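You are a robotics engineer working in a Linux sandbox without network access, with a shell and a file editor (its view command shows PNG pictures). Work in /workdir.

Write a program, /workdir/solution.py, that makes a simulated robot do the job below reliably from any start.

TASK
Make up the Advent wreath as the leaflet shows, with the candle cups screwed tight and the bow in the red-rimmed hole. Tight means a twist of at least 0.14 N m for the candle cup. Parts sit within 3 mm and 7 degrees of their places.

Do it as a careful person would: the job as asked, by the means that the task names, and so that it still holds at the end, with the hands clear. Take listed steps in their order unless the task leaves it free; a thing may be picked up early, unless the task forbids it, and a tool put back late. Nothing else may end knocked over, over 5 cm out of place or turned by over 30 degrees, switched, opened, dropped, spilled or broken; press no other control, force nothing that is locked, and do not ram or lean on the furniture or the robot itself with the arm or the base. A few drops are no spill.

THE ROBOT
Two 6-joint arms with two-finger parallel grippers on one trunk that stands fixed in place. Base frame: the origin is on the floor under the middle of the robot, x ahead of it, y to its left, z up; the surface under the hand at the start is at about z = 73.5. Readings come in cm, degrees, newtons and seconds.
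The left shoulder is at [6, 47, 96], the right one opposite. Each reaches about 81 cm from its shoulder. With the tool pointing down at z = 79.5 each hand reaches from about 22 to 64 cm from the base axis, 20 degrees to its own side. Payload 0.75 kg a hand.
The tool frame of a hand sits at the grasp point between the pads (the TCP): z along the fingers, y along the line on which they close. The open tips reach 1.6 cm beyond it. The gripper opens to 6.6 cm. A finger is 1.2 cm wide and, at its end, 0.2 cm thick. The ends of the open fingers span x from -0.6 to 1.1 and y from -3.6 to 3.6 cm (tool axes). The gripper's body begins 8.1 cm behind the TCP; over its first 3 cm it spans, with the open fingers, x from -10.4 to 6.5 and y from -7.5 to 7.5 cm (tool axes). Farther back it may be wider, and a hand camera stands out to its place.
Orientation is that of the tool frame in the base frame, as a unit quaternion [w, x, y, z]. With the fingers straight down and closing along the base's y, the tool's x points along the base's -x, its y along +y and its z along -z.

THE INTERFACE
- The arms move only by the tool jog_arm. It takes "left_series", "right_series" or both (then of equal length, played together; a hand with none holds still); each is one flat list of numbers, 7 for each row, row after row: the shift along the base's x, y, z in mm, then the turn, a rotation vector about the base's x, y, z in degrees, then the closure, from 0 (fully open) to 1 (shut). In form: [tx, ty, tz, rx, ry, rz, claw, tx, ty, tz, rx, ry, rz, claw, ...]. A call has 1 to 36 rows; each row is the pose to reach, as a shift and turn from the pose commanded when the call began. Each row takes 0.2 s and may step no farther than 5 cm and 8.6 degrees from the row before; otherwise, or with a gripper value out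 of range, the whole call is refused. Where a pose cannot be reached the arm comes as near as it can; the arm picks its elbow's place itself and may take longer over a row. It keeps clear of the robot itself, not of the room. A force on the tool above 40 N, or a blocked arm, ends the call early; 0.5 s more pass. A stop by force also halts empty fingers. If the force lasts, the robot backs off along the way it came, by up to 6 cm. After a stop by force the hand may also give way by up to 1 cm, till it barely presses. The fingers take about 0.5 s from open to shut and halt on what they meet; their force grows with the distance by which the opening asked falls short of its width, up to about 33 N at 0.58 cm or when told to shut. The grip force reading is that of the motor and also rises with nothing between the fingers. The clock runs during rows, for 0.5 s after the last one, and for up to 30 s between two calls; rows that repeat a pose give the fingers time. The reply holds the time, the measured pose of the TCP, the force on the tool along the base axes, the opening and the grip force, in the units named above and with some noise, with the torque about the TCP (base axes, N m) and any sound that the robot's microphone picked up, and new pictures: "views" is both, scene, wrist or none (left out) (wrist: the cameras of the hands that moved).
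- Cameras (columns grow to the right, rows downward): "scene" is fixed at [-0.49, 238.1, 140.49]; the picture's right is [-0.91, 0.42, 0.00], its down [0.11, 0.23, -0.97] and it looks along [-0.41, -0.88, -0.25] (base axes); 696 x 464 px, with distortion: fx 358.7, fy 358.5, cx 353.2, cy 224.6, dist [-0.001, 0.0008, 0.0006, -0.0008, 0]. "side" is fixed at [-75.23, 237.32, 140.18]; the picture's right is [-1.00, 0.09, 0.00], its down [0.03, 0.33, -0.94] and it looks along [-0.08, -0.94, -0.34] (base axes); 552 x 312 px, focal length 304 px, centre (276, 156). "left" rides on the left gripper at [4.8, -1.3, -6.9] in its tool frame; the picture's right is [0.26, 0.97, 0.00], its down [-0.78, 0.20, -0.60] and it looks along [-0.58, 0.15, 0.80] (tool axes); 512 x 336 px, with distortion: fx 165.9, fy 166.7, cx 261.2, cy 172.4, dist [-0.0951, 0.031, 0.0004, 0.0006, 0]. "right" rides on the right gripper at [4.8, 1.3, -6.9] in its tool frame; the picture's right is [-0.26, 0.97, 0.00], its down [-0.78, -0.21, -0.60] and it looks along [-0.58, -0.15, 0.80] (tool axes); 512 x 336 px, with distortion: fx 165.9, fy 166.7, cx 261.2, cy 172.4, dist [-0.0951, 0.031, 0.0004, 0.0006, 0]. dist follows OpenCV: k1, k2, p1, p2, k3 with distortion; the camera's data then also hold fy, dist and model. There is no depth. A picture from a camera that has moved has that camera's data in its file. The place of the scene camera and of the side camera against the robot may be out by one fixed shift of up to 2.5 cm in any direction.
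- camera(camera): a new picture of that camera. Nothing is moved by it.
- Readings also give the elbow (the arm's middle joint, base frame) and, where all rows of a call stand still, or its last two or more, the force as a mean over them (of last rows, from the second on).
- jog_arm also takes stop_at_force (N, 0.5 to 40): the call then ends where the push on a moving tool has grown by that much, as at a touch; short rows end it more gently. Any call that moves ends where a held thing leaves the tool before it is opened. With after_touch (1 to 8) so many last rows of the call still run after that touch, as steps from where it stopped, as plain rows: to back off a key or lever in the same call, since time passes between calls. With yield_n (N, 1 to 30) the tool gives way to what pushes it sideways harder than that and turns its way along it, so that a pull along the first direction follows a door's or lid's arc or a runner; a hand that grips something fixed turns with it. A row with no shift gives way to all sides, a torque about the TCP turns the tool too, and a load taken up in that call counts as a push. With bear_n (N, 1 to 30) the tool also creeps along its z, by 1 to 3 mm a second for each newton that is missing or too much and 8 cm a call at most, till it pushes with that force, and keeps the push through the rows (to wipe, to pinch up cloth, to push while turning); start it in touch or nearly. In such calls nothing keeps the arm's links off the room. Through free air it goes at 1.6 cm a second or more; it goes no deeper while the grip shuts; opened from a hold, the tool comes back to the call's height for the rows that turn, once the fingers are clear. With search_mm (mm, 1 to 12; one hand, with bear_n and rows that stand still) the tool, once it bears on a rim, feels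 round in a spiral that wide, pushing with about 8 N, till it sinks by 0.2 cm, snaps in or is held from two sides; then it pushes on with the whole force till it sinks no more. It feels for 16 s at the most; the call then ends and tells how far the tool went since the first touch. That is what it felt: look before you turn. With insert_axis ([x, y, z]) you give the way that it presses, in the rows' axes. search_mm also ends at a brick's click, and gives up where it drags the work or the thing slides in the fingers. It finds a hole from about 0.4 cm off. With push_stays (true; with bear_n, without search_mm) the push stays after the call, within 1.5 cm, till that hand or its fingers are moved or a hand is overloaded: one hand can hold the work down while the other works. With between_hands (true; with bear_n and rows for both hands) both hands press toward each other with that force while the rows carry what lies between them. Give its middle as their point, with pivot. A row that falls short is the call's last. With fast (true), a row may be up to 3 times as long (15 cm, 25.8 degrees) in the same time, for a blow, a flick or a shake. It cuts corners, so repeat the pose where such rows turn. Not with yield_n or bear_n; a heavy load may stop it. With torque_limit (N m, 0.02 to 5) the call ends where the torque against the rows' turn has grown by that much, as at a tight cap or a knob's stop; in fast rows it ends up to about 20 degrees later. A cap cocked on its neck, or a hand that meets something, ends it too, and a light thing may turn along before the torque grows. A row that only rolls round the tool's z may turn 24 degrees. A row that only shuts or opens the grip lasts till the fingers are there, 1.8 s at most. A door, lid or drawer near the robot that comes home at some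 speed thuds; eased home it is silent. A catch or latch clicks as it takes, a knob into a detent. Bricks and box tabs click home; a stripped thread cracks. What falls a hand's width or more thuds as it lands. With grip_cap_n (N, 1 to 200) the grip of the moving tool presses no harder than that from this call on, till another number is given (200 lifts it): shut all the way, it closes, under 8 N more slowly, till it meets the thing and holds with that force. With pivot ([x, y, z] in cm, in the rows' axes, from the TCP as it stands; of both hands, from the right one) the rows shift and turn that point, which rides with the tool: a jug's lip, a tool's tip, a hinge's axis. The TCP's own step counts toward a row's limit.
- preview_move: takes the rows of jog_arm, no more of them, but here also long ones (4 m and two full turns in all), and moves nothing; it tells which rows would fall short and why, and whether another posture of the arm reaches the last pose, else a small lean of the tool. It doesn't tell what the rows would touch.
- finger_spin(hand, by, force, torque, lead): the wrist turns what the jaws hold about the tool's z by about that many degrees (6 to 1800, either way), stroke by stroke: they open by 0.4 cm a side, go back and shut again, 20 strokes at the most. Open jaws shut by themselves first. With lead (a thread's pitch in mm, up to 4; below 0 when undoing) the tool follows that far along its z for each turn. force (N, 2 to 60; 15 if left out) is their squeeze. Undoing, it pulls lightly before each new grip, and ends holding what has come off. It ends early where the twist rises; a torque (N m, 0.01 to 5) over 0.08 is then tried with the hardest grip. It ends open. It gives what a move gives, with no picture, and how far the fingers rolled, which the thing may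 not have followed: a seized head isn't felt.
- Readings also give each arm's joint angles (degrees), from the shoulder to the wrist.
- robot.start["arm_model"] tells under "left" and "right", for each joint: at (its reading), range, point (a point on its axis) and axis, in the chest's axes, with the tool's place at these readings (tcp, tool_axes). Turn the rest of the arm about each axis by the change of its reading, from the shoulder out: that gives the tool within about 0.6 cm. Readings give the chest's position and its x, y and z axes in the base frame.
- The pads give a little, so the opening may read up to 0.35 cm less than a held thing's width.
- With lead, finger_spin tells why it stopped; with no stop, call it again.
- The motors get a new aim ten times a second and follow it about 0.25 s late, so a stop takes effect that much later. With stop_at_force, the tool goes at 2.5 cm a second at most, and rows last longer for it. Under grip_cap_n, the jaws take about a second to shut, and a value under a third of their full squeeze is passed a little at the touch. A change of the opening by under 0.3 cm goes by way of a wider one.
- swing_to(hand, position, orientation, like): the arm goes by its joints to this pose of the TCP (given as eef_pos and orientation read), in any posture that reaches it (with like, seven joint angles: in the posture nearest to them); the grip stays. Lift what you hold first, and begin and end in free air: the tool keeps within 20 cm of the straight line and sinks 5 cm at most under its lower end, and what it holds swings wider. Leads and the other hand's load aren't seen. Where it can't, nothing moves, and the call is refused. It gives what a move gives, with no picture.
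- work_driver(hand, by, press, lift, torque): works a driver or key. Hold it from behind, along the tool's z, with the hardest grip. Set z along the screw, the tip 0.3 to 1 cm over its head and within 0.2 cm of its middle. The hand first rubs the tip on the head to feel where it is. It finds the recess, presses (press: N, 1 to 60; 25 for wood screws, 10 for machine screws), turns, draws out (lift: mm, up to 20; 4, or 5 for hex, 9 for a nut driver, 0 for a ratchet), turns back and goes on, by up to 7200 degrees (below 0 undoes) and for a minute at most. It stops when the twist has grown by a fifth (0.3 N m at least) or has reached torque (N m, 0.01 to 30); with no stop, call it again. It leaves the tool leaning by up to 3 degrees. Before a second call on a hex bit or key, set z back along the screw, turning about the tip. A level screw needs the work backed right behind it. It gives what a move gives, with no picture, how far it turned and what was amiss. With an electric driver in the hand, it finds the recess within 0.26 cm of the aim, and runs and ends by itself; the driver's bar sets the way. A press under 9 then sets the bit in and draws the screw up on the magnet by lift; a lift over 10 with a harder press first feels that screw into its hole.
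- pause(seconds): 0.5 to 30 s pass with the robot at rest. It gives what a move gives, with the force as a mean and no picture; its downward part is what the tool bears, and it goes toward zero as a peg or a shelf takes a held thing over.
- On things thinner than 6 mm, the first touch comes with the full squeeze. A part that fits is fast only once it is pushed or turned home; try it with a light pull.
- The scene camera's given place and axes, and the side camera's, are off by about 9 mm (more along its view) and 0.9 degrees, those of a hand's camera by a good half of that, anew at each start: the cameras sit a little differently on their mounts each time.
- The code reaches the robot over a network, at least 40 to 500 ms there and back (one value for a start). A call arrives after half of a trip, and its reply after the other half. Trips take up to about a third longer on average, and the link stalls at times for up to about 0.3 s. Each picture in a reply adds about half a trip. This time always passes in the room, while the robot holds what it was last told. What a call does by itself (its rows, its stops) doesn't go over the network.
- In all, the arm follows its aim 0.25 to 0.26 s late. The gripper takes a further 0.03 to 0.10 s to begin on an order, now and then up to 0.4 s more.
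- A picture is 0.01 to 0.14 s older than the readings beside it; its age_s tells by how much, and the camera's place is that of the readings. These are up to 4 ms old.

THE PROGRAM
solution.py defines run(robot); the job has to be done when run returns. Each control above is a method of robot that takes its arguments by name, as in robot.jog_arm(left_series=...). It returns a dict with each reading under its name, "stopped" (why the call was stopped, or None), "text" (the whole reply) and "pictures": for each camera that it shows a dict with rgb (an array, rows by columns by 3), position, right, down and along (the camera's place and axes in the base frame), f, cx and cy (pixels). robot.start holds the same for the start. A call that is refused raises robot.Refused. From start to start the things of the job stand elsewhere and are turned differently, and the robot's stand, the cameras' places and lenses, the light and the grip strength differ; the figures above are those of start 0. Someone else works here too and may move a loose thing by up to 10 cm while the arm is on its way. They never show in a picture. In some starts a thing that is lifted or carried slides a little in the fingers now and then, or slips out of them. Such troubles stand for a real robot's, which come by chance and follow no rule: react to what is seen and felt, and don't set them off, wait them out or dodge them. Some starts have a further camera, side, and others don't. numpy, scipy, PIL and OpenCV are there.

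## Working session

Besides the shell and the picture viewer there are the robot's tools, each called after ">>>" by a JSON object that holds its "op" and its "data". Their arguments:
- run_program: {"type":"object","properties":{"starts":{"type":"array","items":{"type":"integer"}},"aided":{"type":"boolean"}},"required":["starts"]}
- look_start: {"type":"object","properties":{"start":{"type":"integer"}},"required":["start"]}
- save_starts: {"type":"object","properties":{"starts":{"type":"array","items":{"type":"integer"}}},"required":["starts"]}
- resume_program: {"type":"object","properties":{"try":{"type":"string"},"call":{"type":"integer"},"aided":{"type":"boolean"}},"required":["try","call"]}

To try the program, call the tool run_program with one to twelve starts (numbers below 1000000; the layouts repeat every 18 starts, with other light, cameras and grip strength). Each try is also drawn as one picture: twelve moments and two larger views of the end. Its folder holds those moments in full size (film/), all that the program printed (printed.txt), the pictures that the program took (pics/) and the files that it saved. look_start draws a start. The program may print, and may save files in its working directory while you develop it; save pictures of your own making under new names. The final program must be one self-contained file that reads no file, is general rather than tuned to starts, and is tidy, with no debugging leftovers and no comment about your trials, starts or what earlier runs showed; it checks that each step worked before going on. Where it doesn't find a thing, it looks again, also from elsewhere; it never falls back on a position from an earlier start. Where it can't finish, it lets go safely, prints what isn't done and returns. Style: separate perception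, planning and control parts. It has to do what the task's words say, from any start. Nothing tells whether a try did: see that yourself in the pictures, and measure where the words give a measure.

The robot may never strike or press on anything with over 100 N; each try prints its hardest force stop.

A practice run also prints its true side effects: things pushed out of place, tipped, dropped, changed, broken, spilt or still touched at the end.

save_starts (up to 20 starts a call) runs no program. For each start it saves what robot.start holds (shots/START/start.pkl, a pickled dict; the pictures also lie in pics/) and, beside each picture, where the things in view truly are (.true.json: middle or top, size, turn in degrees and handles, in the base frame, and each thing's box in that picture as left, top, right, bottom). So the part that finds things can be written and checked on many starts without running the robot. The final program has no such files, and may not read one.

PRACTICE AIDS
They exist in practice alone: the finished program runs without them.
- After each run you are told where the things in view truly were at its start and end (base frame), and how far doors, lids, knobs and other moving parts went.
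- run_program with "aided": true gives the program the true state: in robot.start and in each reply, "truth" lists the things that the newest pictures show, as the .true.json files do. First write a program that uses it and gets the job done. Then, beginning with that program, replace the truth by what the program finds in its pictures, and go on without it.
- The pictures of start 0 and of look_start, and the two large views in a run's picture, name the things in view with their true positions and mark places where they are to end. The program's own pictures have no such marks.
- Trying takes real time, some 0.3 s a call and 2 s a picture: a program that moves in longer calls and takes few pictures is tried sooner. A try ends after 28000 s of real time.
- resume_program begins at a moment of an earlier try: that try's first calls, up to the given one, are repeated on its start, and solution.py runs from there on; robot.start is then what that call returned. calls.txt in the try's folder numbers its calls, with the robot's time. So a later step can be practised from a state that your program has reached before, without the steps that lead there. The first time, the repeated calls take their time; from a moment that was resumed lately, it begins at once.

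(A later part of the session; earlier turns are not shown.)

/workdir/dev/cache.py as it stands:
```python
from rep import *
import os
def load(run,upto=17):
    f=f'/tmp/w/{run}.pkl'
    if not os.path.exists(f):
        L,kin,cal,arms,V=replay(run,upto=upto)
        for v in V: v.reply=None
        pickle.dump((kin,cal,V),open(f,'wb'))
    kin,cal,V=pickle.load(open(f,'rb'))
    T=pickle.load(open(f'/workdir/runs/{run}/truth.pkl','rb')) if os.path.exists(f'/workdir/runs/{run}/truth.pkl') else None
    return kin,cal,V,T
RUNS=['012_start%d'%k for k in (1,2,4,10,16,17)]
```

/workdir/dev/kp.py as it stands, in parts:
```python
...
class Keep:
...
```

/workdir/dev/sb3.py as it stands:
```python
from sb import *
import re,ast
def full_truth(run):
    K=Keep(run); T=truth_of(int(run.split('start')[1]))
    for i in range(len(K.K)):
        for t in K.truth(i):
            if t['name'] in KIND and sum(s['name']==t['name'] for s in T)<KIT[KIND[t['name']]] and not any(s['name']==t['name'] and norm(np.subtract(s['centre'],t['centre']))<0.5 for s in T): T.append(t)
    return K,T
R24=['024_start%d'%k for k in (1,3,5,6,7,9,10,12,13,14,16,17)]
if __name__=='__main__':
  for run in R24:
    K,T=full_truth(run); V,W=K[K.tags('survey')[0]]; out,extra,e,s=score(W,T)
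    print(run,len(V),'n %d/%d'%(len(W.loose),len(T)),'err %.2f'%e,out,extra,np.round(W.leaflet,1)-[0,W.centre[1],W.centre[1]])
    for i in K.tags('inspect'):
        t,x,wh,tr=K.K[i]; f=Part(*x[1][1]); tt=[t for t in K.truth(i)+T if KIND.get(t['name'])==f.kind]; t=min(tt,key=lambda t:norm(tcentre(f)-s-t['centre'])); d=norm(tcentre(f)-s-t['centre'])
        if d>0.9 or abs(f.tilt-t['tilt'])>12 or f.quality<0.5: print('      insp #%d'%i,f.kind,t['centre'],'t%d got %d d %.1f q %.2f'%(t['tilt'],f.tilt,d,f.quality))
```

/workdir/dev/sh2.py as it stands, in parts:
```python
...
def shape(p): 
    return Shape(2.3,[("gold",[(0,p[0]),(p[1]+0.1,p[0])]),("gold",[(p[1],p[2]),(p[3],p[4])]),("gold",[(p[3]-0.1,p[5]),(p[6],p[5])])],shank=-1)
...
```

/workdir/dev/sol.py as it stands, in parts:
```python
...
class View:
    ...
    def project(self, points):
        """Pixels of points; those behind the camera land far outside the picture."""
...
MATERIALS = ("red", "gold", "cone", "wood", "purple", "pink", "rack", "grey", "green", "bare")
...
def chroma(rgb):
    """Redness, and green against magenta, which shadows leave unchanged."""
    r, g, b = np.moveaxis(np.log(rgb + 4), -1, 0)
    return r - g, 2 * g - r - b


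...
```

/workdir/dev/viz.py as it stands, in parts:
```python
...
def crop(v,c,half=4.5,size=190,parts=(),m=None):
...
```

```bash
cd /workdir; sed -n 330,600p src/70_task.py; cat dev/tr.py dev/dry.py dev/ed.py dev/build.py
```

```text
        self.track(masked)
        target = self.world.topmost(site)
        shifts, fits = zip(*(offset_of(target, view, 0.5) for view in masked))
        trace("    site", shifts[0], shifts[1], np.round(fits, 2), self.world.centre, self.world.yaw, keep=([own, far], target, part, shifts, self.arms.pose(side)))  # dev
        if min(fits) < 0.2:
            return None, None
        sight, far_sight = (unit(target.centre - view.place) for view in (own, far))
        across = np.vstack([basis(far_sight), UP])
        offset = shifts[0] + sight * np.linalg.lstsq(
            across @ sight[:, None], across @ (shifts[1] - shifts[0]) - [0, 0, shifts[1][2]], rcond=None)[0]
        far.place = far.place + basis(far_sight).T @ basis(far_sight) @ (offset - shifts[1])
        return [own, far], offset

    def measure(self, side, site, likely, spread):
        """Measure the held part, from a likely pose in the hand, against its site. Returns the site's offset, as this
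        hand's readings have it, or None if the site isn't seen."""
        arms = self.arms
        expected = likely.moved(*arms.pose(side))
        views, offset = self.sightings(side, site, expected)
        if views is None:
            return None
        rivals = self.world.parts()
        views = [among(view, expected.kind, expected.centre, rivals) for view in views]
        found = fit_held(expected, views, views[0].tool, spread)
        if found.quality < 0.4:
            found = max(found, fit_held(expected, views, views[0].tool, 1.5), key=lambda part: part.quality)
        trace("    held", "foot", found.foot - expected.foot, "tilt", round(found.tilt, 1), "q", round(found.quality, 2), "offset", offset, keep=(views, found))  # dev
        if found.quality < 0.2:
            raise Trouble("the %s sits askew in the fingers" % found.kind)
        arms.held[side] = found.within(*views[0].tool)
        return offset

    def mouth(self, site, kind):
        return self.world.seat(site, kind).foot + HANDLING[kind].depth * UP

    def lookout(self, site, held, axes):
        """Where a part's foot waits so that its own hand's camera sees the site."""
        aside = 2.0 * unit(axes @ (held.foot - CAMERA) * [1, 1, 0]) * (held.kind == "cup")
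        return self.mouth(site, held.kind) + 1.4 * UP + aside

    def hover(self, side, site, offset, like=None):
        """Bring the held part upright over its site. Returns the plumb that lowers it from there."""
        held = self.arms.held[side]
        for self.planner.leeway in (0.15, 0.5):
            self.planner.alone = like is None
            (cost,), (place,), (axes,) = self.planner.seating(side, site, [held], like)
            self.planner.alone = False
            if np.isfinite(cost):
                self.attempted = place, axes
                self.reach(side, self.lookout(site, held, axes) + offset + 0.6 * UP - axes @ held.foot, axes)
                return Plumb(self.arms, side, axes)
        raise Trouble("the %s can't be put in as it is held" % held.kind)

    def watch(self, side, site):
        """Post the other hand where it sees the site and the held part's foot from a second side."""
        arms = self.arms
        target = self.mouth(site, arms.held[side].kind) + 0.5 * UP
        place, axes = arms.pose(side)
        own = azimuth_of(place + axes @ CAMERA - target)

        def dislike(sights):
            return ((angle_between(sights, UP) - 58) / 11) ** 2 + 4 * np.cos((azimuth_of(sights) - own) * RAD) ** 2

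        arms.claw[other(side)] = 0.9
        self.travel(other(side), self.planner.vantage(other(side), target, 14, dislike))

    def insert(self, side, site):
        """Put the held part into its site. Returns the mouth that it went into."""
        arms, grip, kind = self.arms, self.arms.held[side], self.arms.held[side].kind
        plumb, offset = self.hover(side, site, 0), 0
        self.watch(side, site)
        asides = itertools.cycle((0, 0, 0.09, -0.09, 0, 0.17, -0.17))
        spread, tolerance, unseen = 0.8, 3.0, 0
        for _ in range(16):
            plumb.rehearse(self.lookout(site, arms.held[side], plumb.axes) + offset, 0.6)
            measured = self.measure(side, site, grip if kind == "cup" else arms.held[side], spread)
            if measured is None:
                unseen += 1
                if unseen > 2:
                    raise Trouble("the site is not to be seen")
                if unseen == 2:
                    self.slide(side, STAND_OFF * UP)
                    self.park(other(side))
                    self.find_wreath()
                    self.park(other(side))
                    plumb, offset = self.hover(side, site, 0), 0
                self.watch(side, site)
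                continue
            offset, spread = measured, 0.4
            if angle_between(plumb.axes @ arms.held[side].axis, UP) > tolerance:
                plumb, tolerance = self.hover(side, site, offset, plumb.axes), tolerance + 0.7
                continue
            mouth, tolerance = self.mouth(site, kind) + offset, 3.5
            if plumb.enter(mouth + next(asides) * frame(UP, plumb.axes[:, 1])[:, 0]):
                return mouth
        raise Trouble("the %s won't go in" % kind)

    def screw(self, side, cup, pivot):
        """Screw the gripped cup tight; the pads belong on a pivot on its axis."""
        axes = self.arms.pose(side)[1]
        self.park(other(side))
        screwing = Screwing(self.arms, side, pivot, self.planner.sweep(side, cup, pivot, axes), self.turned)
        trace("    span", screwing.ends, "lean", angle_between(axes[:, 2], -UP), screwing.miss(), self.arms.joints(side))  # dev
        try:
            self.spinning = not screwing.tighten()
        finally:
            self.turned = screwing.turned
        if self.spinning:
            raise Trouble("the cup won't get tight")

    def confirm(self, site, part):
        """Look whether a part that was let go sits in its place."""
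        world = self.world
        sides = [side for side in SIDES if norm(self.arms.pose(side)[0] - part.centre) < 22]
        views = list(self.seen(self.arms.look(sides)).values())
        self.track(without(views, [part]))
        found = fit_seated(world.seat(site, part.kind), views, world.parts(part))
        trace("  confirm", found.centre - world.seat(site, part.kind).centre, round(found.quality, 2), true_of(part.kind, part.centre), true_of("ring", part.centre), keep=(views, found))  # dev
        return found.quality > 0.3 and world.sits(found, site)

    # ---- The steps

    def advance(self, site, kind):
        """Make one move towards filling a site. Returns the part if it is in its place then."""
        arms, world = self.arms, self.world
        part = self.choose(site, kind)
        rides = self.spinning and part.centre[2] > world.seat(site, kind).centre[2] + 0.35
        in_place = world.sits(part, site) and not rides
        if in_place and kind != "cup":
            return part
        move = self.plan(self.planner.regrip, part) if in_place else self.plan(self.planner.next_move, site, [part])
        self.grasp(move)
        side, level, self.spinning = move.side, part.foot[2], False
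        if not in_place:
            self.slide(side, 5 * UP, 0.25)
            if move.goal is not None:
                return self.put_down(side, move.goal)
            self.turned = 0.0
            level = self.insert(side, site)[2] - 0.5
        foot = arms.point(side, arms.held[side].foot)
        part = self.hand_over(side, world.seat(site, kind))
        if kind == "cup":
            self.screw(side, part, np.r_[foot[:2], level + (CUP_PAD - move.grip.foot) @ move.grip.axis])
        self.let_go(side)
        return part if self.confirm(site, part) else None

    def back_away(self, side):
        """Free a hand from whatever it ran into."""
        arms = self.arms
        arms.resync(side)
        if arms.slipped(side):
            arms.held[side], self.lost = None, arms.pose(side)[0]
        if arms.held[side] is None and arms.claw[side] == 1:
            arms.set_gap(side, min(arms.gap(side) + 1.2, OPEN), hold=2)
        if arms.pose(side)[0][2] < self.world.board + 20:
            arms.slide(side, self.planner.escape(side), 0.3)

    def recover(self):
        """After trouble: get both hands clear, put down what they hold, and look for what was lost."""
        if self.attempted is not None:
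            self.planner.shunned.append(self.attempted)
        self.attempted = None
        for side in SIDES:
            if self.arms.held[side] is not None and self.troubles_in_a_row > 3:
                self.arms.held[side], self.lost = None, self.arms.pose(side)[0]
            self.back_away(side)
        for side in SIDES:
            if self.arms.held[side] is not None:
                self.park(other(side))
                self.planner.leeway = 0.5
                self.put_down(side, self.planner.somewhere(side))
        if self.lost is not None:
            centre, self.lost = self.lost, None
            self.search(centre)
        self.troubles_in_a_row = 0

    def fill(self, site, kind):
        """Go on trying till a site holds its part."""
        self.planner.shunned, self.spinning, self.turned = [], False, 0.0
        for _ in range(10):
            try:
                if self.troubles_in_a_row:
                    self.recover()
                trace("STEP", site, kind)  # dev
                part = self.advance(site, kind)
            except self.troubles as trouble:
                trace("  TROUBLE", trouble)  # dev
                self.troubles_in_a_row += 1
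                continue
            if part is not None:
                self.world.loose.remove(part)
                self.world.seated.setdefault(site, []).append(kind)
                return

    def undone(self):
        return [(site, kind) for site, kind in STEPS if kind not in self.world.seated.get(site, ())]

    def fill_all(self):
        for site, kind in self.undone():
            if kind not in CANDLES or self.world.seated.get(site):
                self.fill(site, kind)

    def look_over(self):
        """Look at the whole wreath; a part that isn't plainly in its place counts as loose again."""
        world = self.world
        views = self.scan([], world.centre, 16)
        self.track(views)
        for site in [site for site, kinds in world.seated.items() if kinds and kinds[-1] != "cup"]:
            kind = world.seated[site].pop()
            seat = world.seat(site, kind)
            found = fit_seated(seat, best_views(views, seat.centre) or views, world.parts())
            trace("  over", site, kind, found.centre - seat.centre, round(found.quality, 2))  # dev
            if found.quality > 0.2 and norm(found.centre - seat.centre) < 0.8:
                world.seated[site].append(kind)
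            else:
                world.loose.append(seat)
        trace("looked over", self.undone(), keep=(views, copy.deepcopy(world)))  # dev

    def withdraw(self):
        """End with both hands empty and clear."""
        for _ in range(6):
            try:
                if self.troubles_in_a_row:
                    self.lost = None
                    self.recover()
                for side in SIDES:
                    self.park(side)
                return
            except self.troubles:
                self.troubles_in_a_row += 1

    def make_up(self):
        try:
            self.survey(self.calibrate())
            self.fill_all()
            self.look_over()
            self.fill_all()
        except self.troubles as trouble:
            print("Stopped:", trouble)
            self.troubles_in_a_row += 1
        if self.world is None:
            print("Not done: the whole wreath")
            return
        self.withdraw()
        left = ["%s at %d degrees" % (kind, BEARINGS[site]) for site, kind in self.undone()]
        print("Not done: " + ", ".join(left) if left else "The wreath is made up.")


def run(robot):
    Job(robot).make_up()

import os as _os, pickle as _pk, traceback as _tb, time as _time
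np.set_printoptions(precision=2,suppress=True,linewidth=220)
_LOG=open('dev.log','w'); _KEEP=open('keep.pkl','wb'); _R=[None]; _N=[0]
def _plain(x):
    if isinstance(x,View):
        d={k:v for k,v in x.__dict__.items() if k not in('maps','rgb','clear')}; d['png']=cv2.imencode('.png',x.rgb)[1]; d['clearpng']=cv2.imencode('.png',x.clear)[1]; return ('View',d)
    if isinstance(x,Part): return ('Part',(x.kind,x.centre,x.axis,x.quality))
    if isinstance(x,World): return ('World',{k:_plain(v) for k,v in x.__dict__.items() if k!='cells'})
    if isinstance(x,(list,tuple)): return [_plain(v) for v in x]
    return x
def trace(*a,keep=None):
    tag=''
    if keep is not None:
        tag='#%d'%_N[0]; _N[0]+=1; _pk.dump((a[0].strip(),_plain(keep),_R[0].job.white,_R[0].truth),_KEEP); _KEEP.flush()
    print('[%d]'%_R[0].n,*[('%.2f'%x if isinstance(x,float) else x) for x in a],tag,file=_LOG,flush=True)
class Rec:
    def __init__(s,robot):
        s._r=robot; s.start=robot.start; s.Refused=robot.Refused; s.n=0; s.truth=None; s.pics=0; s.log=open('calls.pkl','wb')
    def __getattr__(s,n):
        f=getattr(s._r,n)
        def g(**kw):
            s.n+=1; t0=_time.time(); r=f(**kw); r['wall']=_time.time()-t0; s.pics+=len(r.get('pictures') or ())
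            if r.get('pictures') and r.get('truth'): s.truth=r['truth']
            _pk.dump((s.n,n,kw,{k:v for k,v in r.items() if k not in('pictures','truth')}),s.log)
            if r.get('stopped') or 'sound' in r['text'] or 'short' in r['text']: trace('      !!',said(r))
            return r
        return g
def true_of(name,near):
    T=_R[0].truth or []; T=T['things'] if isinstance(T,dict) else T
    name={'red':'red b','purple':'purple c'}.get(name,name); t=[x for x in T if name in x['name']]
    if not t: return None
    x=min(t,key=lambda x:norm(np.array(x['centre'])-near)); return x['centre'],x['yaw'],x['tilt']
START=int(_os.getcwd().split('start')[-1]) if 'start' in _os.getcwd() else -1
def said(r): return ' / '.join(l for l in r['text'].split('\n') if not l.startswith(('left_','right_','chest','time','left joints','right joints','truth')))[:400]
def exp(job): job.make_up()
class Enough(BaseException): pass
_adv=Job.advance; _T0=_time.time(); LIMIT=5400; _BAD=[0]
def _advance(job,site,kind):
    if _time.time()-_T0>LIMIT or _BAD[0]>=18: raise Enough
    trace('TIME',round(_time.time()-_T0),round(job.arms.reply['time']),'cpu',round(_time.process_time()))
    try: return _adv(job,site,kind)
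    except job.troubles: _BAD[0]+=1; raise
    except Exception: _BAD[0]+=6; trace('CRASH',_tb.format_exc()); raise Trouble('crash')
Job.advance=_advance
def run(robot):
    _R[0]=robot=Rec(robot); t0=_time.time()
    try:
        robot.job=job=Job(robot); exp(job)
    except Enough: print('enough')
    except Exception: trace(_tb.format_exc()); print(_tb.format_exc()[-200:])
    trace('END calls',robot.n,'pics',robot.pics,'wall',round(_time.time()-t0),'cpu',round(_time.process_time())); robot.log.close()
"""smoke test of solution.py (dev build) on a perfect kinematic robot with stubbed perception: python3 dry.py START [kept run]"""
import sys,os,pickle,importlib.util,numpy as np
K=int(sys.argv[1]); run=sys.argv[2] if len(sys.argv)>2 else '022_start3'
d=f'/tmp/w/dry_start{K}'; os.makedirs(d,exist_ok=True)
import kp; kept=kp.Keep(run); V0,W0=kept[kept.tags('survey')[0]]
os.chdir(d); spec=importlib.util.spec_from_file_location('S','/workdir/solution.py'); S=importlib.util.module_from_spec(spec); spec.loader.exec_module(S)
ST=pickle.load(open('/workdir/shots/0/start.pkl','rb'))
class Robot:
    class Refused(Exception): pass
    def __init__(s):
        s.start=ST; ST['time']=0; s.kin={k:S.Kinematics(ST,k) for k in S.SIDES}; s.q={k:np.array(ST[k+'_joint angles'])[S.Kinematics.MOVING] for k in S.SIDES}; s.gap=dict.fromkeys(S.SIDES,6.6); s.t=0; s.spun=0
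    def jog_arm(s,views=None,**kw):
        r={'time':s.t,'stopped':None,'text':'','pictures':{}}
        for k in S.SIDES:
            ser=kw.get(k+'_series')
            if ser:
                rows=np.reshape(ser,(-1,7)); assert len(rows)<=36; p,a=s.kin[k].forward(s.q[k]); prev=np.zeros(7); s.t+=0.2*len(rows)+0.5
                for row in rows:
                    assert S.norm(row[:3]-prev[:3])<=50 and S.norm(S.turn_vector(S.turn(row[3:6])@S.turn(prev[3:6]).T))<=8.6,(row,prev); prev=row
                    q=s.kin[k].inverse(p+row[:3]/10,S.turn(row[3:6])@a,s.q[k]); s.q[k]=s.q[k] if q is None else q
                s.gap[k]=max(6.6*(1-row[6]),s.width*(row[6]==1))
                if 'torque_limit' in kw:
                    s.spun+=abs(row[5])
                if views: r['pictures'][k]=ST['pictures'][k]
                if 'search_mm' in kw: s.q[k]=s.kin[k].inverse(p-0.2*S.UP,a,s.q[k])
            p,a=s.kin[k].forward(s.q[k]); r[k+'_eef_pos']=list(p); r[k+'_joint angles']=list(np.insert(s.q[k],2,0)); r[k+'_finger_gap']=s.gap[k]; r[k+'_grasp_force']=20
            r[k+'_wrist_force']=[0,0,3.]; r[k+'_wrist_torque']=[0,0,0.13+min(max(s.spun-1080,0)*0.01,0.35)]
        return r
    width=0
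R=Robot()
S.Arms.SAG=np.zeros(2); S.Arms.DEAD_BAND=np.zeros(6); S.Arms.LOADED_BAND=0; S.Calibration.joint_error=lambda s,side,q:0*q
def survey(job,views):
    w=S.World.__new__(S.World); w.__dict__.update(W0.__dict__); w.loose=[S.Part(p.kind,p.centre,p.axis,p.quality) for p in W0.loose]
    job.world=w; job.planner=S.Planner(job.arms,w); job.white=kept.K[0][2]
    V=job.arms.views(); job.open_views={k:S.prepared(V[k],job.white[k]) for k in V}; [job.arms.follow(k,[job.homes[k]]) for k in S.SIDES]
S.Job.survey=survey; S.Job.calibrate=lambda job:[]
def fit_resting(kind,views,near,world,*a,**k):
    p=min((p for p in world.loose if p.kind==kind),key=lambda p:S.norm(p.centre-near)); R.spun=0; return S.Part(kind,p.centre,p.axis,0.8)
S.fit_resting=fit_resting; S.offset_of=lambda *a,**k:(np.zeros(3),0.9); S.fit_held=lambda e,*a,**k:e; S.fit_wreath=lambda *a,**k:(np.zeros(3),0.0)
S.fit_seated=lambda seat,*a,**k:seat; S.detect=lambda *a,**k:[]
_g=S.Job.grasp
def grasp(job,move):
    if move: R.width=S.width_of(move.part.kind)
    return _g(job,move)
S.Job.grasp=grasp
if os.path.exists('/workdir/dev/dry_more.py'): exec(open('/workdir/dev/dry_more.py').read())
S.run(R); print('sim time',round(R.t)); print(d+'/dev.log')
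def sub(f,a,b):
    f='/workdir/'+f; s=open(f).read(); assert s.count(a)==1,(f,a,s.count(a)); open(f,'w').write(s.replace(a,b))
def block(f,start,end,new):
    f='/workdir/'+f; s=open(f).read(); a=s.index(start); b=s.index(end,a+1) if end else len(s); open(f,'w').write(s[:a]+new+s[b:])
P='src/40_perception.py'; W='src/45_world.py'; L='src/50_planning.py'; C='src/60_control.py'; T='src/70_task.py'; S='src/20_shapes.py'
import sys,glob,re
src=''.join(open(f).read() for f in sorted(glob.glob('/workdir/src/*.py')))
open('/workdir/dev/sol.py','w').write(src+'\ndef trace(*a,**k): pass\n')
if sys.argv[1:]:
    out=src+'\n'+''.join(open('/workdir/dev/'+f).read() for f in sys.argv[1:])
else:
    out=''.join(l for l in src.splitlines(True) if not l.rstrip().endswith('# dev'))
open('/workdir/solution.py','w').write(out)
```

```bash
cd /workdir/dev; export OMP_NUM_THREADS=1; cat v8.py kp.py cn.py lg.sh; ls -la ../runs/025_start27; python3 build.py tr.py; python3 v8.py 025_start27:125,135,164,170
```

```text
from sb3 import *
ims=[]; KK={}
for a in sys.argv[1:]:
    run,ii=a.split(':'); K=KK.get(run) or Keep(run); KK={run:K}
    for i in ii.split(','):
        x=K[int(i)]; V,f=x[0],x[1]
        for v in V[:2]:
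            c=f.foot+min(f.shape.middle,3.5)*f.axis*0.8; im=crop(v,c,4.5 if f.kind!='cup' else 3.6,250,[f]); cv2.putText(im,'%s #%s t%.0f q%.2f'%(run[9:],i,f.tilt,f.quality),(2,12),0,0.45,(0,255,255),1); ims.append(im)
while len(ims)%6: ims.append(0*ims[0])
cv2.imwrite('/workdir/view/s.png',np.vstack([np.hstack(ims[i:i+6]) for i in range(0,len(ims),6)]))
from viz import *
from calls import stream
def unplain(x,white):
    if isinstance(x,tuple) and len(x)==2 and x[0]=='View':
        v=View.__new__(View); d=dict(x[1]); v.rgb=cv2.imdecode(d.pop('png'),1); cl=cv2.imdecode(d.pop('clearpng'),0); v.__dict__.update(d)
        v.maps=np.uint8(255*material_maps(v.rgb,white[v.side])); v.clear=cl; return v
    if isinstance(x,tuple) and len(x)==2 and x[0]=='Part': return Part(*x[1])
    if isinstance(x,tuple) and len(x)==2 and x[0]=='World':
        w=World.__new__(World); w.__dict__.update({k:unplain(v,white) for k,v in x[1].items()})
        w.cells=np.stack(np.meshgrid(*(np.arange(l,h,w.CELL) for l,h in w.area.T),indexing='ij'),axis=-1); return w
    if isinstance(x,list): return [unplain(v,white) for v in x]
    return x
class Keep:
    def __init__(s,run): s.K=stream(f'/workdir/runs/{run}/keep.pkl')
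    def __getitem__(s,i): t,x,white,truth=s.K[i]; return unplain(x,white)
    def tags(s,tag): return [i for i,k in enumerate(s.K) if k[0]==tag]
    def truth(s,i): T=s.K[i][3] or []; return T['things'] if isinstance(T,dict) else T
import re,sys,glob,numpy as np
def nums(l,k=1): return np.array(re.findall(r'\[([^\]]*)\]',l)[k].split(),float)
run=sys.argv[1]; want=sys.argv[2:]
on=False
for l in open(f'/workdir/runs/{run}/dev.log'):
    if 'STEP' in l: on=l.split()[2]+l.split()[3][:2] in want; on and print('\n'+l.strip(),end=' ')
    if not on: continue
    if '  move ' in l: print(l.split()[2],'lean %.0f'%np.degrees(np.arctan2(-nums(l,2)[0],-nums(l,2)[2])),nums(l,1),end='')
    if '  site ' in l: s=l.split('#')[1].strip(); q=nums(l,3)
    if '  held ' in l: print('\n  #%s'%l.split('#')[1].strip(),'dfoot',(10*nums(l)).round().astype(int),'t%.0f'%float(l.split('tilt')[1].split()[0]),'q',l.split(' q ')[1].split()[0],q,'off',(10*nums(l,2)).round().astype(int),end=' ')
    for k in ('touched','landed','felt','swayed','  in'):
        if k+' [' in l: print(k.strip()[0].upper()+'%.1f,%.1f,%.1f'%tuple(nums(l)),end=' ')
    if 'TROUBLE' in l or 'confirm' in l: print('\n',re.sub(' +',' ',l.strip())[:130],end='')
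print()
#!/bin/bash
# lg.sh run from to [extra-exclude]
awk -v a=$2 -v b=$3 '{n=substr($1,2)+0} n>=a&&n<=b' /workdir/runs/$1/dev.log | grep -vE "${4:-travel|  back |  scan |TIME|  dry |  lower |  site }" | sed -E 's/ +/ /g; s/\[ /[/g; s/ \]/]/g; s/the commanded pose is now the measured one//; s/\(the readings are from after the stop[^)]*\)//' | cut -c1-${W:-190}
total 122288
drwxr-xr-x  4 agent agent      4096 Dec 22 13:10 .
drwxr-xr-x 75 agent agent      4096 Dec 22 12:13 ..
-rw-r--r--  1 agent agent   3004538 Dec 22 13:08 calls.pkl
-rw-r--r--  1 agent agent     23811 Jan  1  1970 calls.txt
-rw-r--r--  1 agent agent     72651 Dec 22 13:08 dev.log
drwxr-xr-x  2 agent agent      4096 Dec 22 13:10 film
-rw-r--r--  1 agent agent   1413694 Jan  1  1970 film.png
-rw-r--r--  1 agent agent 120515933 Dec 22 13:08 keep.pkl
drwxr-xr-x  2 agent agent     24576 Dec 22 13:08 pics
-rw-r--r--  1 agent agent        23 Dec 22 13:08 printed.txt
-rw-r--r--  1 agent agent    125176 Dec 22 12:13 solution.py
```

```bash
cd /workdir; for s in 18 19 20 21 22 23 24 25 26 27 28 30; do echo "== $s"; grep -E "TROUBLE|CRASH|!!|END" runs/025_start$s/dev.log | grep -v "torque" | cut -c1-170 | head -30; done
```

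```text
== 18
[94]       !! the right tool went since the first touch: [-0.22, -0.05, -0.64] / stopped in row 2 (right hand): it sank and bears again, or is held from two sides; the co
[172]       !! the left tool went since the first touch: [-0.32, 0.19, -0.49] / stopped in row 2 (left hand): it sank and bears again, or is held from two sides; the comm
[709]   TROUBLE the fingers missed the purple 
[865] END calls 865 pics 219 wall 2516 cpu 147 
== 19
[88]   TROUBLE the cup can't be put in as it is held 
[133]       !! stopped in row 4 (right hand): the held thing left the tool; the commanded pose is now the measured one 
[133]   TROUBLE stopped in row 4 (right hand): the held thing left the tool; the commanded pose is now the measured one 
[227]       !! stopped in row 5 (left hand): the held thing left the tool; the commanded pose is now the measured one 
[227]   TROUBLE stopped in row 5 (left hand): the held thing left the tool; the commanded pose is now the measured one 
[307]       !! the left tool went since the first touch: [-0.34, -0.11, -0.53] / stopped in row 2 (left hand): it sank and bears again, or is held from two sides; the com
[312]       !! the left tool went since the first touch: [0.02, -0.11, -0.59] / stopped in row 2 (left hand): it sank and bears again, or is held from two sides; the comm
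[387]       !! the left tool went since the first touch: [-0.06, -0.05, -0.52] / stopped in row 2 (left hand): it sank and bears again, or is held from two sides; the com
[888]   TROUBLE the purple sits askew in the fingers 
[1029] END calls 1029 pics 252 wall 3178 cpu 157 
== 20
[111]   TROUBLE the fingers missed the cup 
[115]   TROUBLE the cup is no longer there 
[155]       !! head pan, tilt: [-17.1, 57.5] / stops so far: 1, the hardest at 40 N / stopped in row 5 (right hand): the force on the tool passed its limit at 40 N (the r
[155]   TROUBLE stopped in row 5 (right hand): the force on the tool passed its limit at 40 N (the readings are from after the stop); the commanded pose is now the measur
[194]       !! head pan, tilt: [-17.1, 57.5] / stops so far: 1, the hardest at 40 N / stopped in row 8 (right hand): the held thing left the tool; the commanded pose is n
[194]   TROUBLE stopped in row 8 (right hand): the held thing left the tool; the commanded pose is now the measured one 
[282]   TROUBLE the fingers missed the cup 
[305]       !! the left tool went since the first touch: [0.03, -0.14, -0.43] / head pan, tilt: [-17.1, 57.5] / stops so far: 1, the hardest at 40 N / stopped in row 2 (l
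[386]       !! the left tool went since the first touch: [0.03, 0.08, -0.42] / head pan, tilt: [-17.1, 57.5] / stops so far: 1, the hardest at 40 N / stopped in row 2 (le
[501]       !! head pan, tilt: [-17.1, 57.5] / stops so far: 1, the hardest at 40 N / stopped in row 4 (left hand): the held thing left the tool; the commanded pose is no
[501]   TROUBLE stopped in row 4 (left hand): the held thing left the tool; the commanded pose is now the measured one 
[515]       !! head pan, tilt: [-17.1, 57.5] / stops so far: 1, the hardest at 40 N / stopped in row 4 (left hand): the held thing left the tool; the commanded pose is no
[515]   TROUBLE stopped in row 4 (left hand): the held thing left the tool; the commanded pose is now the measured one 
[712]   TROUBLE the part is out of reach 
[720]   TROUBLE the fingers missed the cone 
[725]   TROUBLE the part is out of reach 
[728]   TROUBLE the part is out of reach 
[732]   TROUBLE the part is out of reach 
[736]   TROUBLE the part is out of reach 
[739]   TROUBLE the part is out of reach 
[747]   TROUBLE the fingers missed the cone 
[794]   TROUBLE the gold is no longer there 
[849]   TROUBLE no gold to be found 
[875]   TROUBLE no gold to be found 
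[876] END calls 876 pics 235 wall 2826 cpu 203 
== 21
[84]   TROUBLE out of reach 
[116]       !! the right tool went since the first touch: [-0.29, -0.28, -0.53] / stopped in row 2 (right hand): it sank and bears again, or is held from two sides; the c
[205]       !! the left tool went since the first touch: [-0.21, 0.24, -0.61] / stopped in row 2 (left hand): it sank and bears again, or is held from two sides; the comm
[286]       !! the left tool went since the first touch: [0.73, 0.05, -0.67] / stopped in row 2 (left hand): it sank and bears again, or is held from two sides; the comma
[306]       !! the left tool went since the first touch: [-0.31, 0.57, -0.52] / stopped in row 2 (left hand): it sank and bears again, or is held from two sides; the comm
[326]   TROUBLE out of reach 
[358]       !! the right tool went since the first touch: [-0.02, 0.02, -0.55] / stopped in row 2 (right hand): it sank and bears again, or is held from two sides; the co
[444]       !! the left tool went since the first touch: [-0.01, 0.12, -0.74] / stopped in row 2 (left hand): it sank and bears again, or is held from two sides; the comm
[740]   TROUBLE the gold can't be put in as it is held 
[1013] END calls 1013 pics 256 wall 3065 cpu 150 
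== 22
[90]       !! the right tool went since the first touch: [-0.1, -0.1, -0.6] / stopped in row 2 (right hand): it sank and bears again, or is held from two sides; the comma
[140]       !! stopped in row 25 (right hand): the held thing left the tool; the commanded pose is now the measured one 
[146]   TROUBLE the fingers missed the cup 
[187]       !! stopped in row 2 (right hand): the held thing left the tool; the commanded pose is now the measured one 
[192]   TROUBLE the fingers missed the cup 
[245]       !! stopped in row 17 (right hand): the held thing left the tool; the commanded pose is now the measured one 
[259]       !! stopped in row 6 (right hand): the held thing left the tool; the commanded pose is now the measured one 
[266]   TROUBLE the fingers missed the cup 
[347]       !! the left tool went since the first touch: [0.08, -0.08, -0.35] / stopped in row 2 (left hand): it sank and bears again, or is held from two sides; the comm
[424]   TROUBLE the cup can't be put in as it is held 
[479]       !! the left tool went since the first touch: [-0.18, 0.09, -0.55] / stopped in row 2 (left hand): it sank and bears again, or is held from two sides; the comm
[1178]       !! left hand out of reach, approached as far as the arm can: row 14 (row 14: the arm would meet the other arm; short by 0.3 cm and 1.0 degrees) 
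[1179]       !! left hand out of reach, approached as far as the arm can: row 11 (row 11: the arm would meet the other arm; short by 0.3 cm and 1.0 degrees) 
[1256] END calls 1256 pics 275 wall 3633 cpu 167 
== 23
[86]       !! the right tool went since the first touch: [-0.1, -0.25, -0.56] / stopped in row 2 (right hand): it sank and bears again, or is held from two sides; the com
[149]   TROUBLE the cup is no longer there 
[173]       !! the left tool went since the first touch: [-0.31, 0.11, -0.53] / stopped in row 2 (left hand): it sank and bears again, or is held from two sides; the comm
[255]       !! the left tool went since the first touch: [-0.09, 0.15, -0.2] / stopped in row 2 (left hand): it sank and bears again, or is held from two sides; the comma
[356]       !! the left tool went since the first touch: [-0.26, 0.12, -0.65] / stopped in row 2 (left hand): it sank and bears again, or is held from two sides; the comm
[443]       !! stops so far: 1, the hardest at 40 N / stopped in row 1 (right hand): the force on the tool passed its limit at 40 N (the readings are from after the stop)
[449]   TROUBLE the cone has moved 
[920] END calls 920 pics 221 wall 2906 cpu 153 
== 24
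[45]       !! right hand out of reach, approached as far as the arm can: row 17 (row 17: the arm would meet the robot's body; short by 1.3 cm and 8.0 degrees) 
[81]   TROUBLE out of reach 
[112]       !! the right tool went since the first touch: [-0.05, -0.11, -0.61] / stopped in row 2 (right hand): it sank and bears again, or is held from two sides; the c
[261]   TROUBLE the cup won't go in 
[298]       !! the left tool went since the first touch: [-0.41, 0.19, -0.61] / stopped in row 2 (left hand): it sank and bears again, or is held from two sides; the comm
[304]       !! the left tool went since the first touch: [-0.32, 0.02, -0.55] / stopped in row 2 (left hand): it sank and bears again, or is held from two sides; the comm
[379]   TROUBLE the cup can't be put in as it is held 
[489]       !! the left tool went since the first touch: [-0.11, 0.21, -0.54] / stopped in row 2 (left hand): it sank and bears again, or is held from two sides; the comm
[1065] END calls 1065 pics 274 wall 3396 cpu 178 
== 25
[96]   TROUBLE the cup can't be put in as it is held 
[125]       !! the right tool went since the first touch: [0.11, -0.27, -0.55] / head pan, tilt: [0.2, 50.5] / stopped in row 2 (right hand): it sank and bears again, or 
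[204]       !! the left tool went since the first touch: [-0.42, 0.18, -0.55] / head pan, tilt: [0.2, 50.5] / stopped in row 2 (left hand): it sank and bears again, or is
[288]       !! the left tool went since the first touch: [-0.09, 0.31, -0.46] / head pan, tilt: [0.2, 50.5] / stopped in row 2 (left hand): it sank and bears again, or is
[346]   TROUBLE the fingers missed the cup 
[351]   TROUBLE the cup has moved 
[435]       !! head pan, tilt: [0.2, 50.5] / stops so far: 1, the hardest at 46 N / stopped in row 15 (left hand): the force on the tool passed its limit at 46 N (the rea
[515]       !! head pan, tilt: [0.2, 50.5] / stops so far: 1, the hardest at 46 N / stopped in row 7 (right hand): the held thing left the tool; the commanded pose is now
[515]   TROUBLE stopped in row 7 (right hand): the held thing left the tool; the commanded pose is now the measured one 
[543]       !! head pan, tilt: [0.2, 50.5] / stops so far: 1, the hardest at 46 N / stopped in row 5 (left hand): the held thing left the tool; the commanded pose is now 
[543]   TROUBLE stopped in row 5 (left hand): the held thing left the tool; the commanded pose is now the measured one 
[578]       !! head pan, tilt: [0.2, 50.5] / heard: thud / stops so far: 1, the hardest at 46 N / stopped in row 5 (left hand): the held thing left the tool; the commande
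[578]   SCAN TROUBLE stopped in row 5 (left hand): the held thing left the tool; the commanded pose is now the measured one 
[579]   SCAN TROUBLE the cup slipped out 
[591]   TROUBLE the cup slipped out 
[803]   TROUBLE the part is out of reach 
[806]   TROUBLE the part is out of reach 
[809]   TROUBLE the part is out of reach 
[812]   TROUBLE the part is out of reach 
[815]   TROUBLE the part is out of reach 
[818]   TROUBLE the part is out of reach 
[821]   TROUBLE the part is out of reach 
[824]   TROUBLE the part is out of reach 
[827]   TROUBLE the part is out of reach 
[830]   TROUBLE the part is out of reach 
[833]   TROUBLE the part is out of reach 
[836]   TROUBLE the part is out of reach 
[837] END calls 837 pics 220 wall 2469 cpu 154 
== 26
[85]       !! the right tool went since the first touch: [-0.38, -0.08, -0.47] / stopped in row 2 (right hand): it sank and bears again, or is held from two sides; the co
[153]       !! stopped in row 7 (left hand): the held thing left the tool; the commanded pose is now the measured one 
[153]   TROUBLE stopped in row 7 (left hand): the held thing left the tool; the commanded pose is now the measured one 
[181]       !! the left tool went since the first touch: [0.1, -0.03, -0.56] / stopped in row 2 (left hand): it sank and bears again, or is held from two sides; the comma
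[279]       !! the left tool went since the first touch: [-0.15, 0.37, -0.49] / stopped in row 2 (left hand): it sank and bears again, or is held from two sides; the comm
[861] END calls 861 pics 209 wall 3038 cpu 143 
== 27
[68]   TROUBLE the cup is no longer there 
[114]       !! the right tool went since the first touch: [-0.18, -0.36, -0.59] / stopped in row 2 (right hand): it sank and bears again, or is held from two sides; the c
[194]       !! the left tool went since the first touch: [-0.25, 0.32, -0.5] / stopped in row 2 (left hand): it sank and bears again, or is held from two sides; the comma
[293]       !! the right tool went since the first touch: [0.01, 0.1, -0.6] / stopped in row 2 (right hand): it sank and bears again, or is held from two sides; the comma
[405]       !! the left tool went since the first touch: [0.23, -0.06, -0.44] / stopped in row 2 (left hand): it sank and bears again, or is held from two sides; the comm
[486]   TROUBLE the bow has moved 
[632]   TROUBLE the cone has moved 
[773]   TROUBLE the red can't be put in as it is held 
[869]   TROUBLE the purple sits askew in the fingers 
[1089]   TROUBLE the purple won't go in 
[1150] END calls 1150 pics 313 wall 3325 cpu 192 
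== 28
[88]       !! the right tool went since the first touch: [-0.22, 0.08, -0.55] / stopped in row 2 (right hand): it sank and bears again, or is held from two sides; the com
[189]       !! the left tool went since the first touch: [0.04, -0.06, -0.37] / stopped in row 2 (left hand): it sank and bears again, or is held from two sides; the comm
[288]       !! the left tool went since the first touch: [-0.04, 0.02, -0.28] / stopped in row 2 (left hand): it sank and bears again, or is held from two sides; the comm
[295]       !! the left tool went since the first touch: [-0.27, 0.37, -0.48] / stopped in row 2 (left hand): it sank and bears again, or is held from two sides; the comm
[302]       !! stops so far: 1, the hardest at 40 N / stopped in row 2 (left hand): the force on the tool passed its limit at 40 N (the readings are from after the stop);
[302]   TROUBLE stopped in row 2 (left hand): the force on the tool passed its limit at 40 N (the readings are from after the stop); the commanded pose is now the measure
[362]   TROUBLE the right arm fell short 
[391]       !! the right tool went since the first touch: [-0.14, -0.23, -0.55] / stops so far: 1, the hardest at 40 N / stopped in row 2 (right hand): it sank and bears 
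[690]   TROUBLE no way to move the right arm 
[803]   TROUBLE the gold is no longer there 
[804]       !! right hand out of reach, approached as far as the arm can: row 6 (row 6: joint 5 at its end (1 is at the shoulder); short by 0.5 cm and 0.0 degrees) / stop
[930]   TROUBLE the red is no longer there 
[1140] END calls 1140 pics 294 wall 3537 cpu 185 
== 30
[93]       !! the right tool went since the first touch: [-0.25, -0.21, -0.45] / stopped in row 2 (right hand): it sank and bears again, or is held from two sides; the co
[201]       !! the left tool went since the first touch: [-0.23, 0.15, -0.41] / stopped in row 2 (left hand): it sank and bears again, or is held from two sides; the comm
[243]       !! the left tool went since the first touch: [-0.26, 0.07, -0.35] / stopped in row 2 (left hand): it sank and bears again, or is held from two sides; the comm
[264]       !! the left tool went since the first touch: [-0.53, 0.01, -0.35] / stopped in row 2 (left hand): it sank and bears again, or is held from two sides; the comm
[264]   TROUBLE the cup won't go in 
[443]       !! stops so far: 1, the hardest at 40 N / stopped in row 1 (left hand): the force on the tool passed its limit at 40 N (the readings are from after the stop);
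[443]   TROUBLE the fingers missed the cup 
[480]       !! the left tool went since the first touch: [-0.02, 0.21, -0.52] / stops so far: 1, the hardest at 40 N / stopped in row 2 (left hand): it sank and bears aga
[786]   TROUBLE the cone has moved 
[824]   TROUBLE the gold can't be put in as it is held 
[943]   TROUBLE the gold can't be put in as it is held 
[1037]   TROUBLE no way to put the red down 
[1153]   TROUBLE no way to move the left arm 
[1188] END calls 1188 pics 287 wall 3933 cpu 175 
```

View /workdir/view/s.png

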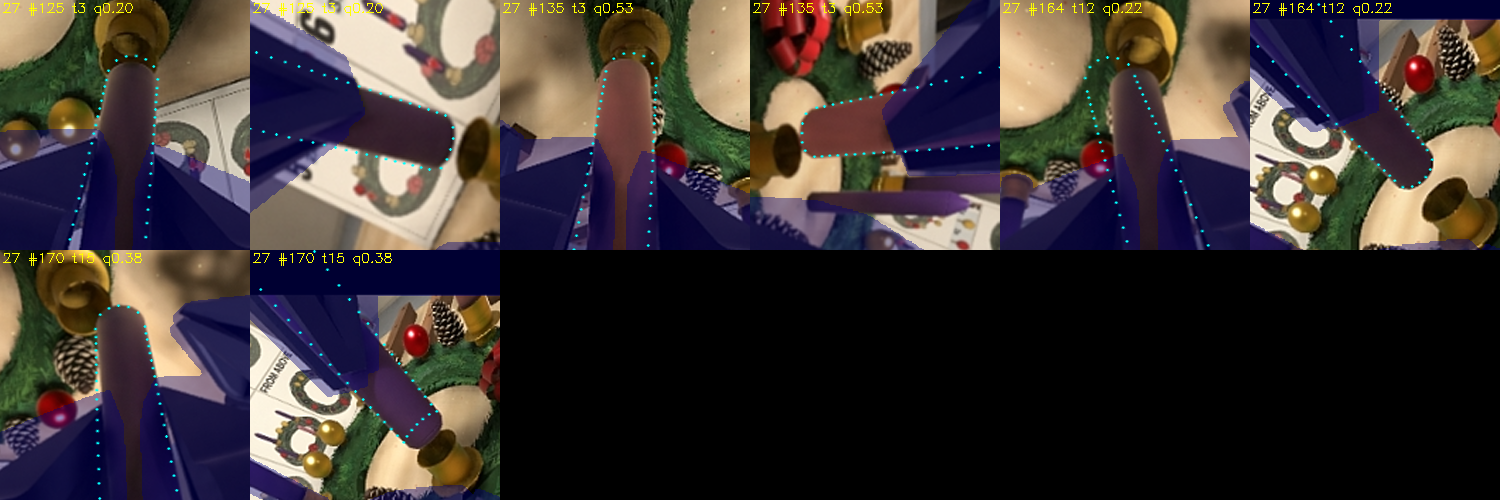

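```bash
cd /workdir/dev; export OMP_NUM_THREADS=1; cat viz.py | head -40; cat > v11.py <<'E'
from sb3 import *
import copy
ims=[]; KK={}
for a in sys.argv[1:]:
    run,ii=a.split(':'); K=KK.get(run) or Keep(run); KK={run:K}
    for i in ii.split(','):
        x=K[int(i)]; V,f=x[0],x[1]
        for v in V[:2]:
            c=f.foot+min(f.shape.middle,3.5)*f.axis*0.8
            u=copy.copy(v); u.clear=np.ones_like(v.clear)
            ims.append(crop(u,c,4.5,250,[]))
            u.rgb=np.ascontiguousarray(np.stack([v.maps[MATERIALS.index(m)] for m in('pink','gold','purple')],-1)); ims.append(crop(u,c,4.5,250,[]))
            p=v.project(f.foot+1.5*f.axis).astype(int); rgb=v.rgb[p[1]-2:p[1]+3,p[0]-2:p[0]+3].reshape(-1,3).mean(0)
            r,t=np.array(chroma(rgb.astype(np.float32)))-K.K[0][2][v.side]; print(run,i,f.kind,v.side,rgb.round(),'red %.2f tint %.2f blue-red %.2f'%(r,t,-2*r-t),K.K[0][2][v.side])
while len(ims)%8: ims.append(0*ims[0])
cv2.imwrite('/workdir/view/s.png',np.vstack([np.hstack(ims[i:i+8]) for i in range(0,len(ims),8)]))
E
python3 v11.py 025_start27:125,135,164,170
```

```text
from cache import *
import time
KIND={'pine cone pick':'cone','red bauble pick':'red','gold bauble pick':'gold','bow pick':'bow','candle cup':'cup','purple candle':'purple','pink candle':'pink'}
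KIT={'cup':4,'bow':1,'cone':4,'gold':2,'red':2,'purple':3,'pink':1}
def crop(v,c,half=4.5,size=190,parts=(),m=None):
    p=v.project(c); k=norm(v.project(c+0.1*basis(unit(c-v.place))[0])-p)*10; s=size/(2*half*k)
    M=np.array([[s,0,size/2-s*p[0]],[0,s,size/2-s*p[1]]])
    src=v.rgb[:,:,::-1] if m is None else cv2.cvtColor(v.maps[m],cv2.COLOR_GRAY2BGR)
    im=cv2.warpAffine(np.ascontiguousarray(src),M,(size,size),flags=cv2.INTER_CUBIC)
    if hasattr(v,'clear'):
        cl=cv2.warpAffine(v.clear,M,(size,size)); im[cl==0]=im[cl==0]*0.6+np.array([50,0,0])
    for part in parts:
        px,out,pc,ln,hh=outline_in(v,part.shape,part.centre[None],part.axis[None])
        for q in px[0][ln[0]>0]:
            q=M@[*q,1]; cv2.circle(im,tuple(np.int32(np.clip(q,-999,999)*4)),3,(255,255,0),-1,cv2.LINE_AA,2)
    return im
def loaded(run):
    kin,cal,V,T=load(run)
    b={s:board_chroma([v for v in V if v.side==s and v.i<=17],cal.values[:3]-3*UP) for s in SIDES}
    return kin,cal,[prepared(v,b[v.side]) for v in V],T
def worldmap(w,V,ppc=5):
    xs=np.arange(w.area[1,0],w.area[0,0],-1/ppc); ys=np.arange(w.area[1,1],w.area[0,1],-1/ppc)
    P=np.stack(np.broadcast_arrays(xs[:,None],ys[None],w.board+2),-1); acc=0;ww=1e-9
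    for v in V:
        px=v.project(P); d=P-v.place; k=sample(v.clear,px)*(-d[...,2]/norm(d))**12/norm(d)**2
        acc=acc+sample(v.rgb,px)*k[...,None]; ww=ww+k
    im=np.uint8(acc/ww[...,None])[:,:,::-1].copy(); F=P.reshape(-1,3)
    def con(m,col): cv2.drawContours(im,cv2.findContours(np.uint8(m.reshape(P.shape[:2])),cv2.RETR_LIST,1)[0],-1,col,1)
    con(w.slab_distance(F,w.to_rack,w.board+2.5)<0.05,(0,0,255)); con(w.slab_distance(F,w.to_board,99)<0.05,(255,0,0)); con(w.fixed_distance(F)<0,(0,255,0))
    to=lambda p:(int((w.area[1,1]-p[1])*ppc),int((w.area[1,0]-p[0])*ppc))
    for p in w.parts():
        cv2.line(im,to(p.centre),to(p.foot),(255,255,0),1); cv2.putText(im,'%s%d'%(p.kind[:2],p.tilt),to(p.centre+[2,2,0]),0,0.35,(0,0,0),1)
    return im
def tcentre(p): return p.foot+p.axis*(p.shape.middle+p.shape.top)/2
def compare(w,T):
    used=set()
    for t in T:
        k=KIND.get(t['name']); 
        if k is None: continue
        c=[(norm(tcentre(p)-t['centre']),i) for i,p in enumerate(w.loose) if p.kind==k]
025_start27 125 purple left [50. 33. 41.] red 0.25 tint -0.72 blue-red 0.22 [0.14 0.11]
025_start27 125 purple right [53. 31. 44.] red 0.30 tint -0.88 blue-red 0.27 [0.17 0.1 ]
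025_start27 135 pink left [110.  63.  56.] red 0.39 tint -0.53 blue-red -0.25 [0.14 0.11]
025_start27 135 pink right [108.  55.  50.] red 0.47 tint -0.66 blue-red -0.29 [0.17 0.1 ]
025_start27 164 purple right [98. 73. 64.] red 0.11 tint -0.25 blue-red 0.03 [0.17 0.1 ]
025_start27 164 purple left [50. 30. 45.] red 0.33 tint -0.96 blue-red 0.30 [0.14 0.11]
025_start27 170 purple right [55. 35. 47.] red 0.25 tint -0.77 blue-red 0.28 [0.17 0.1 ]
025_start27 170 purple left [69. 41. 78.] red 0.35 tint -1.21 blue-red 0.52 [0.14 0.11]
```

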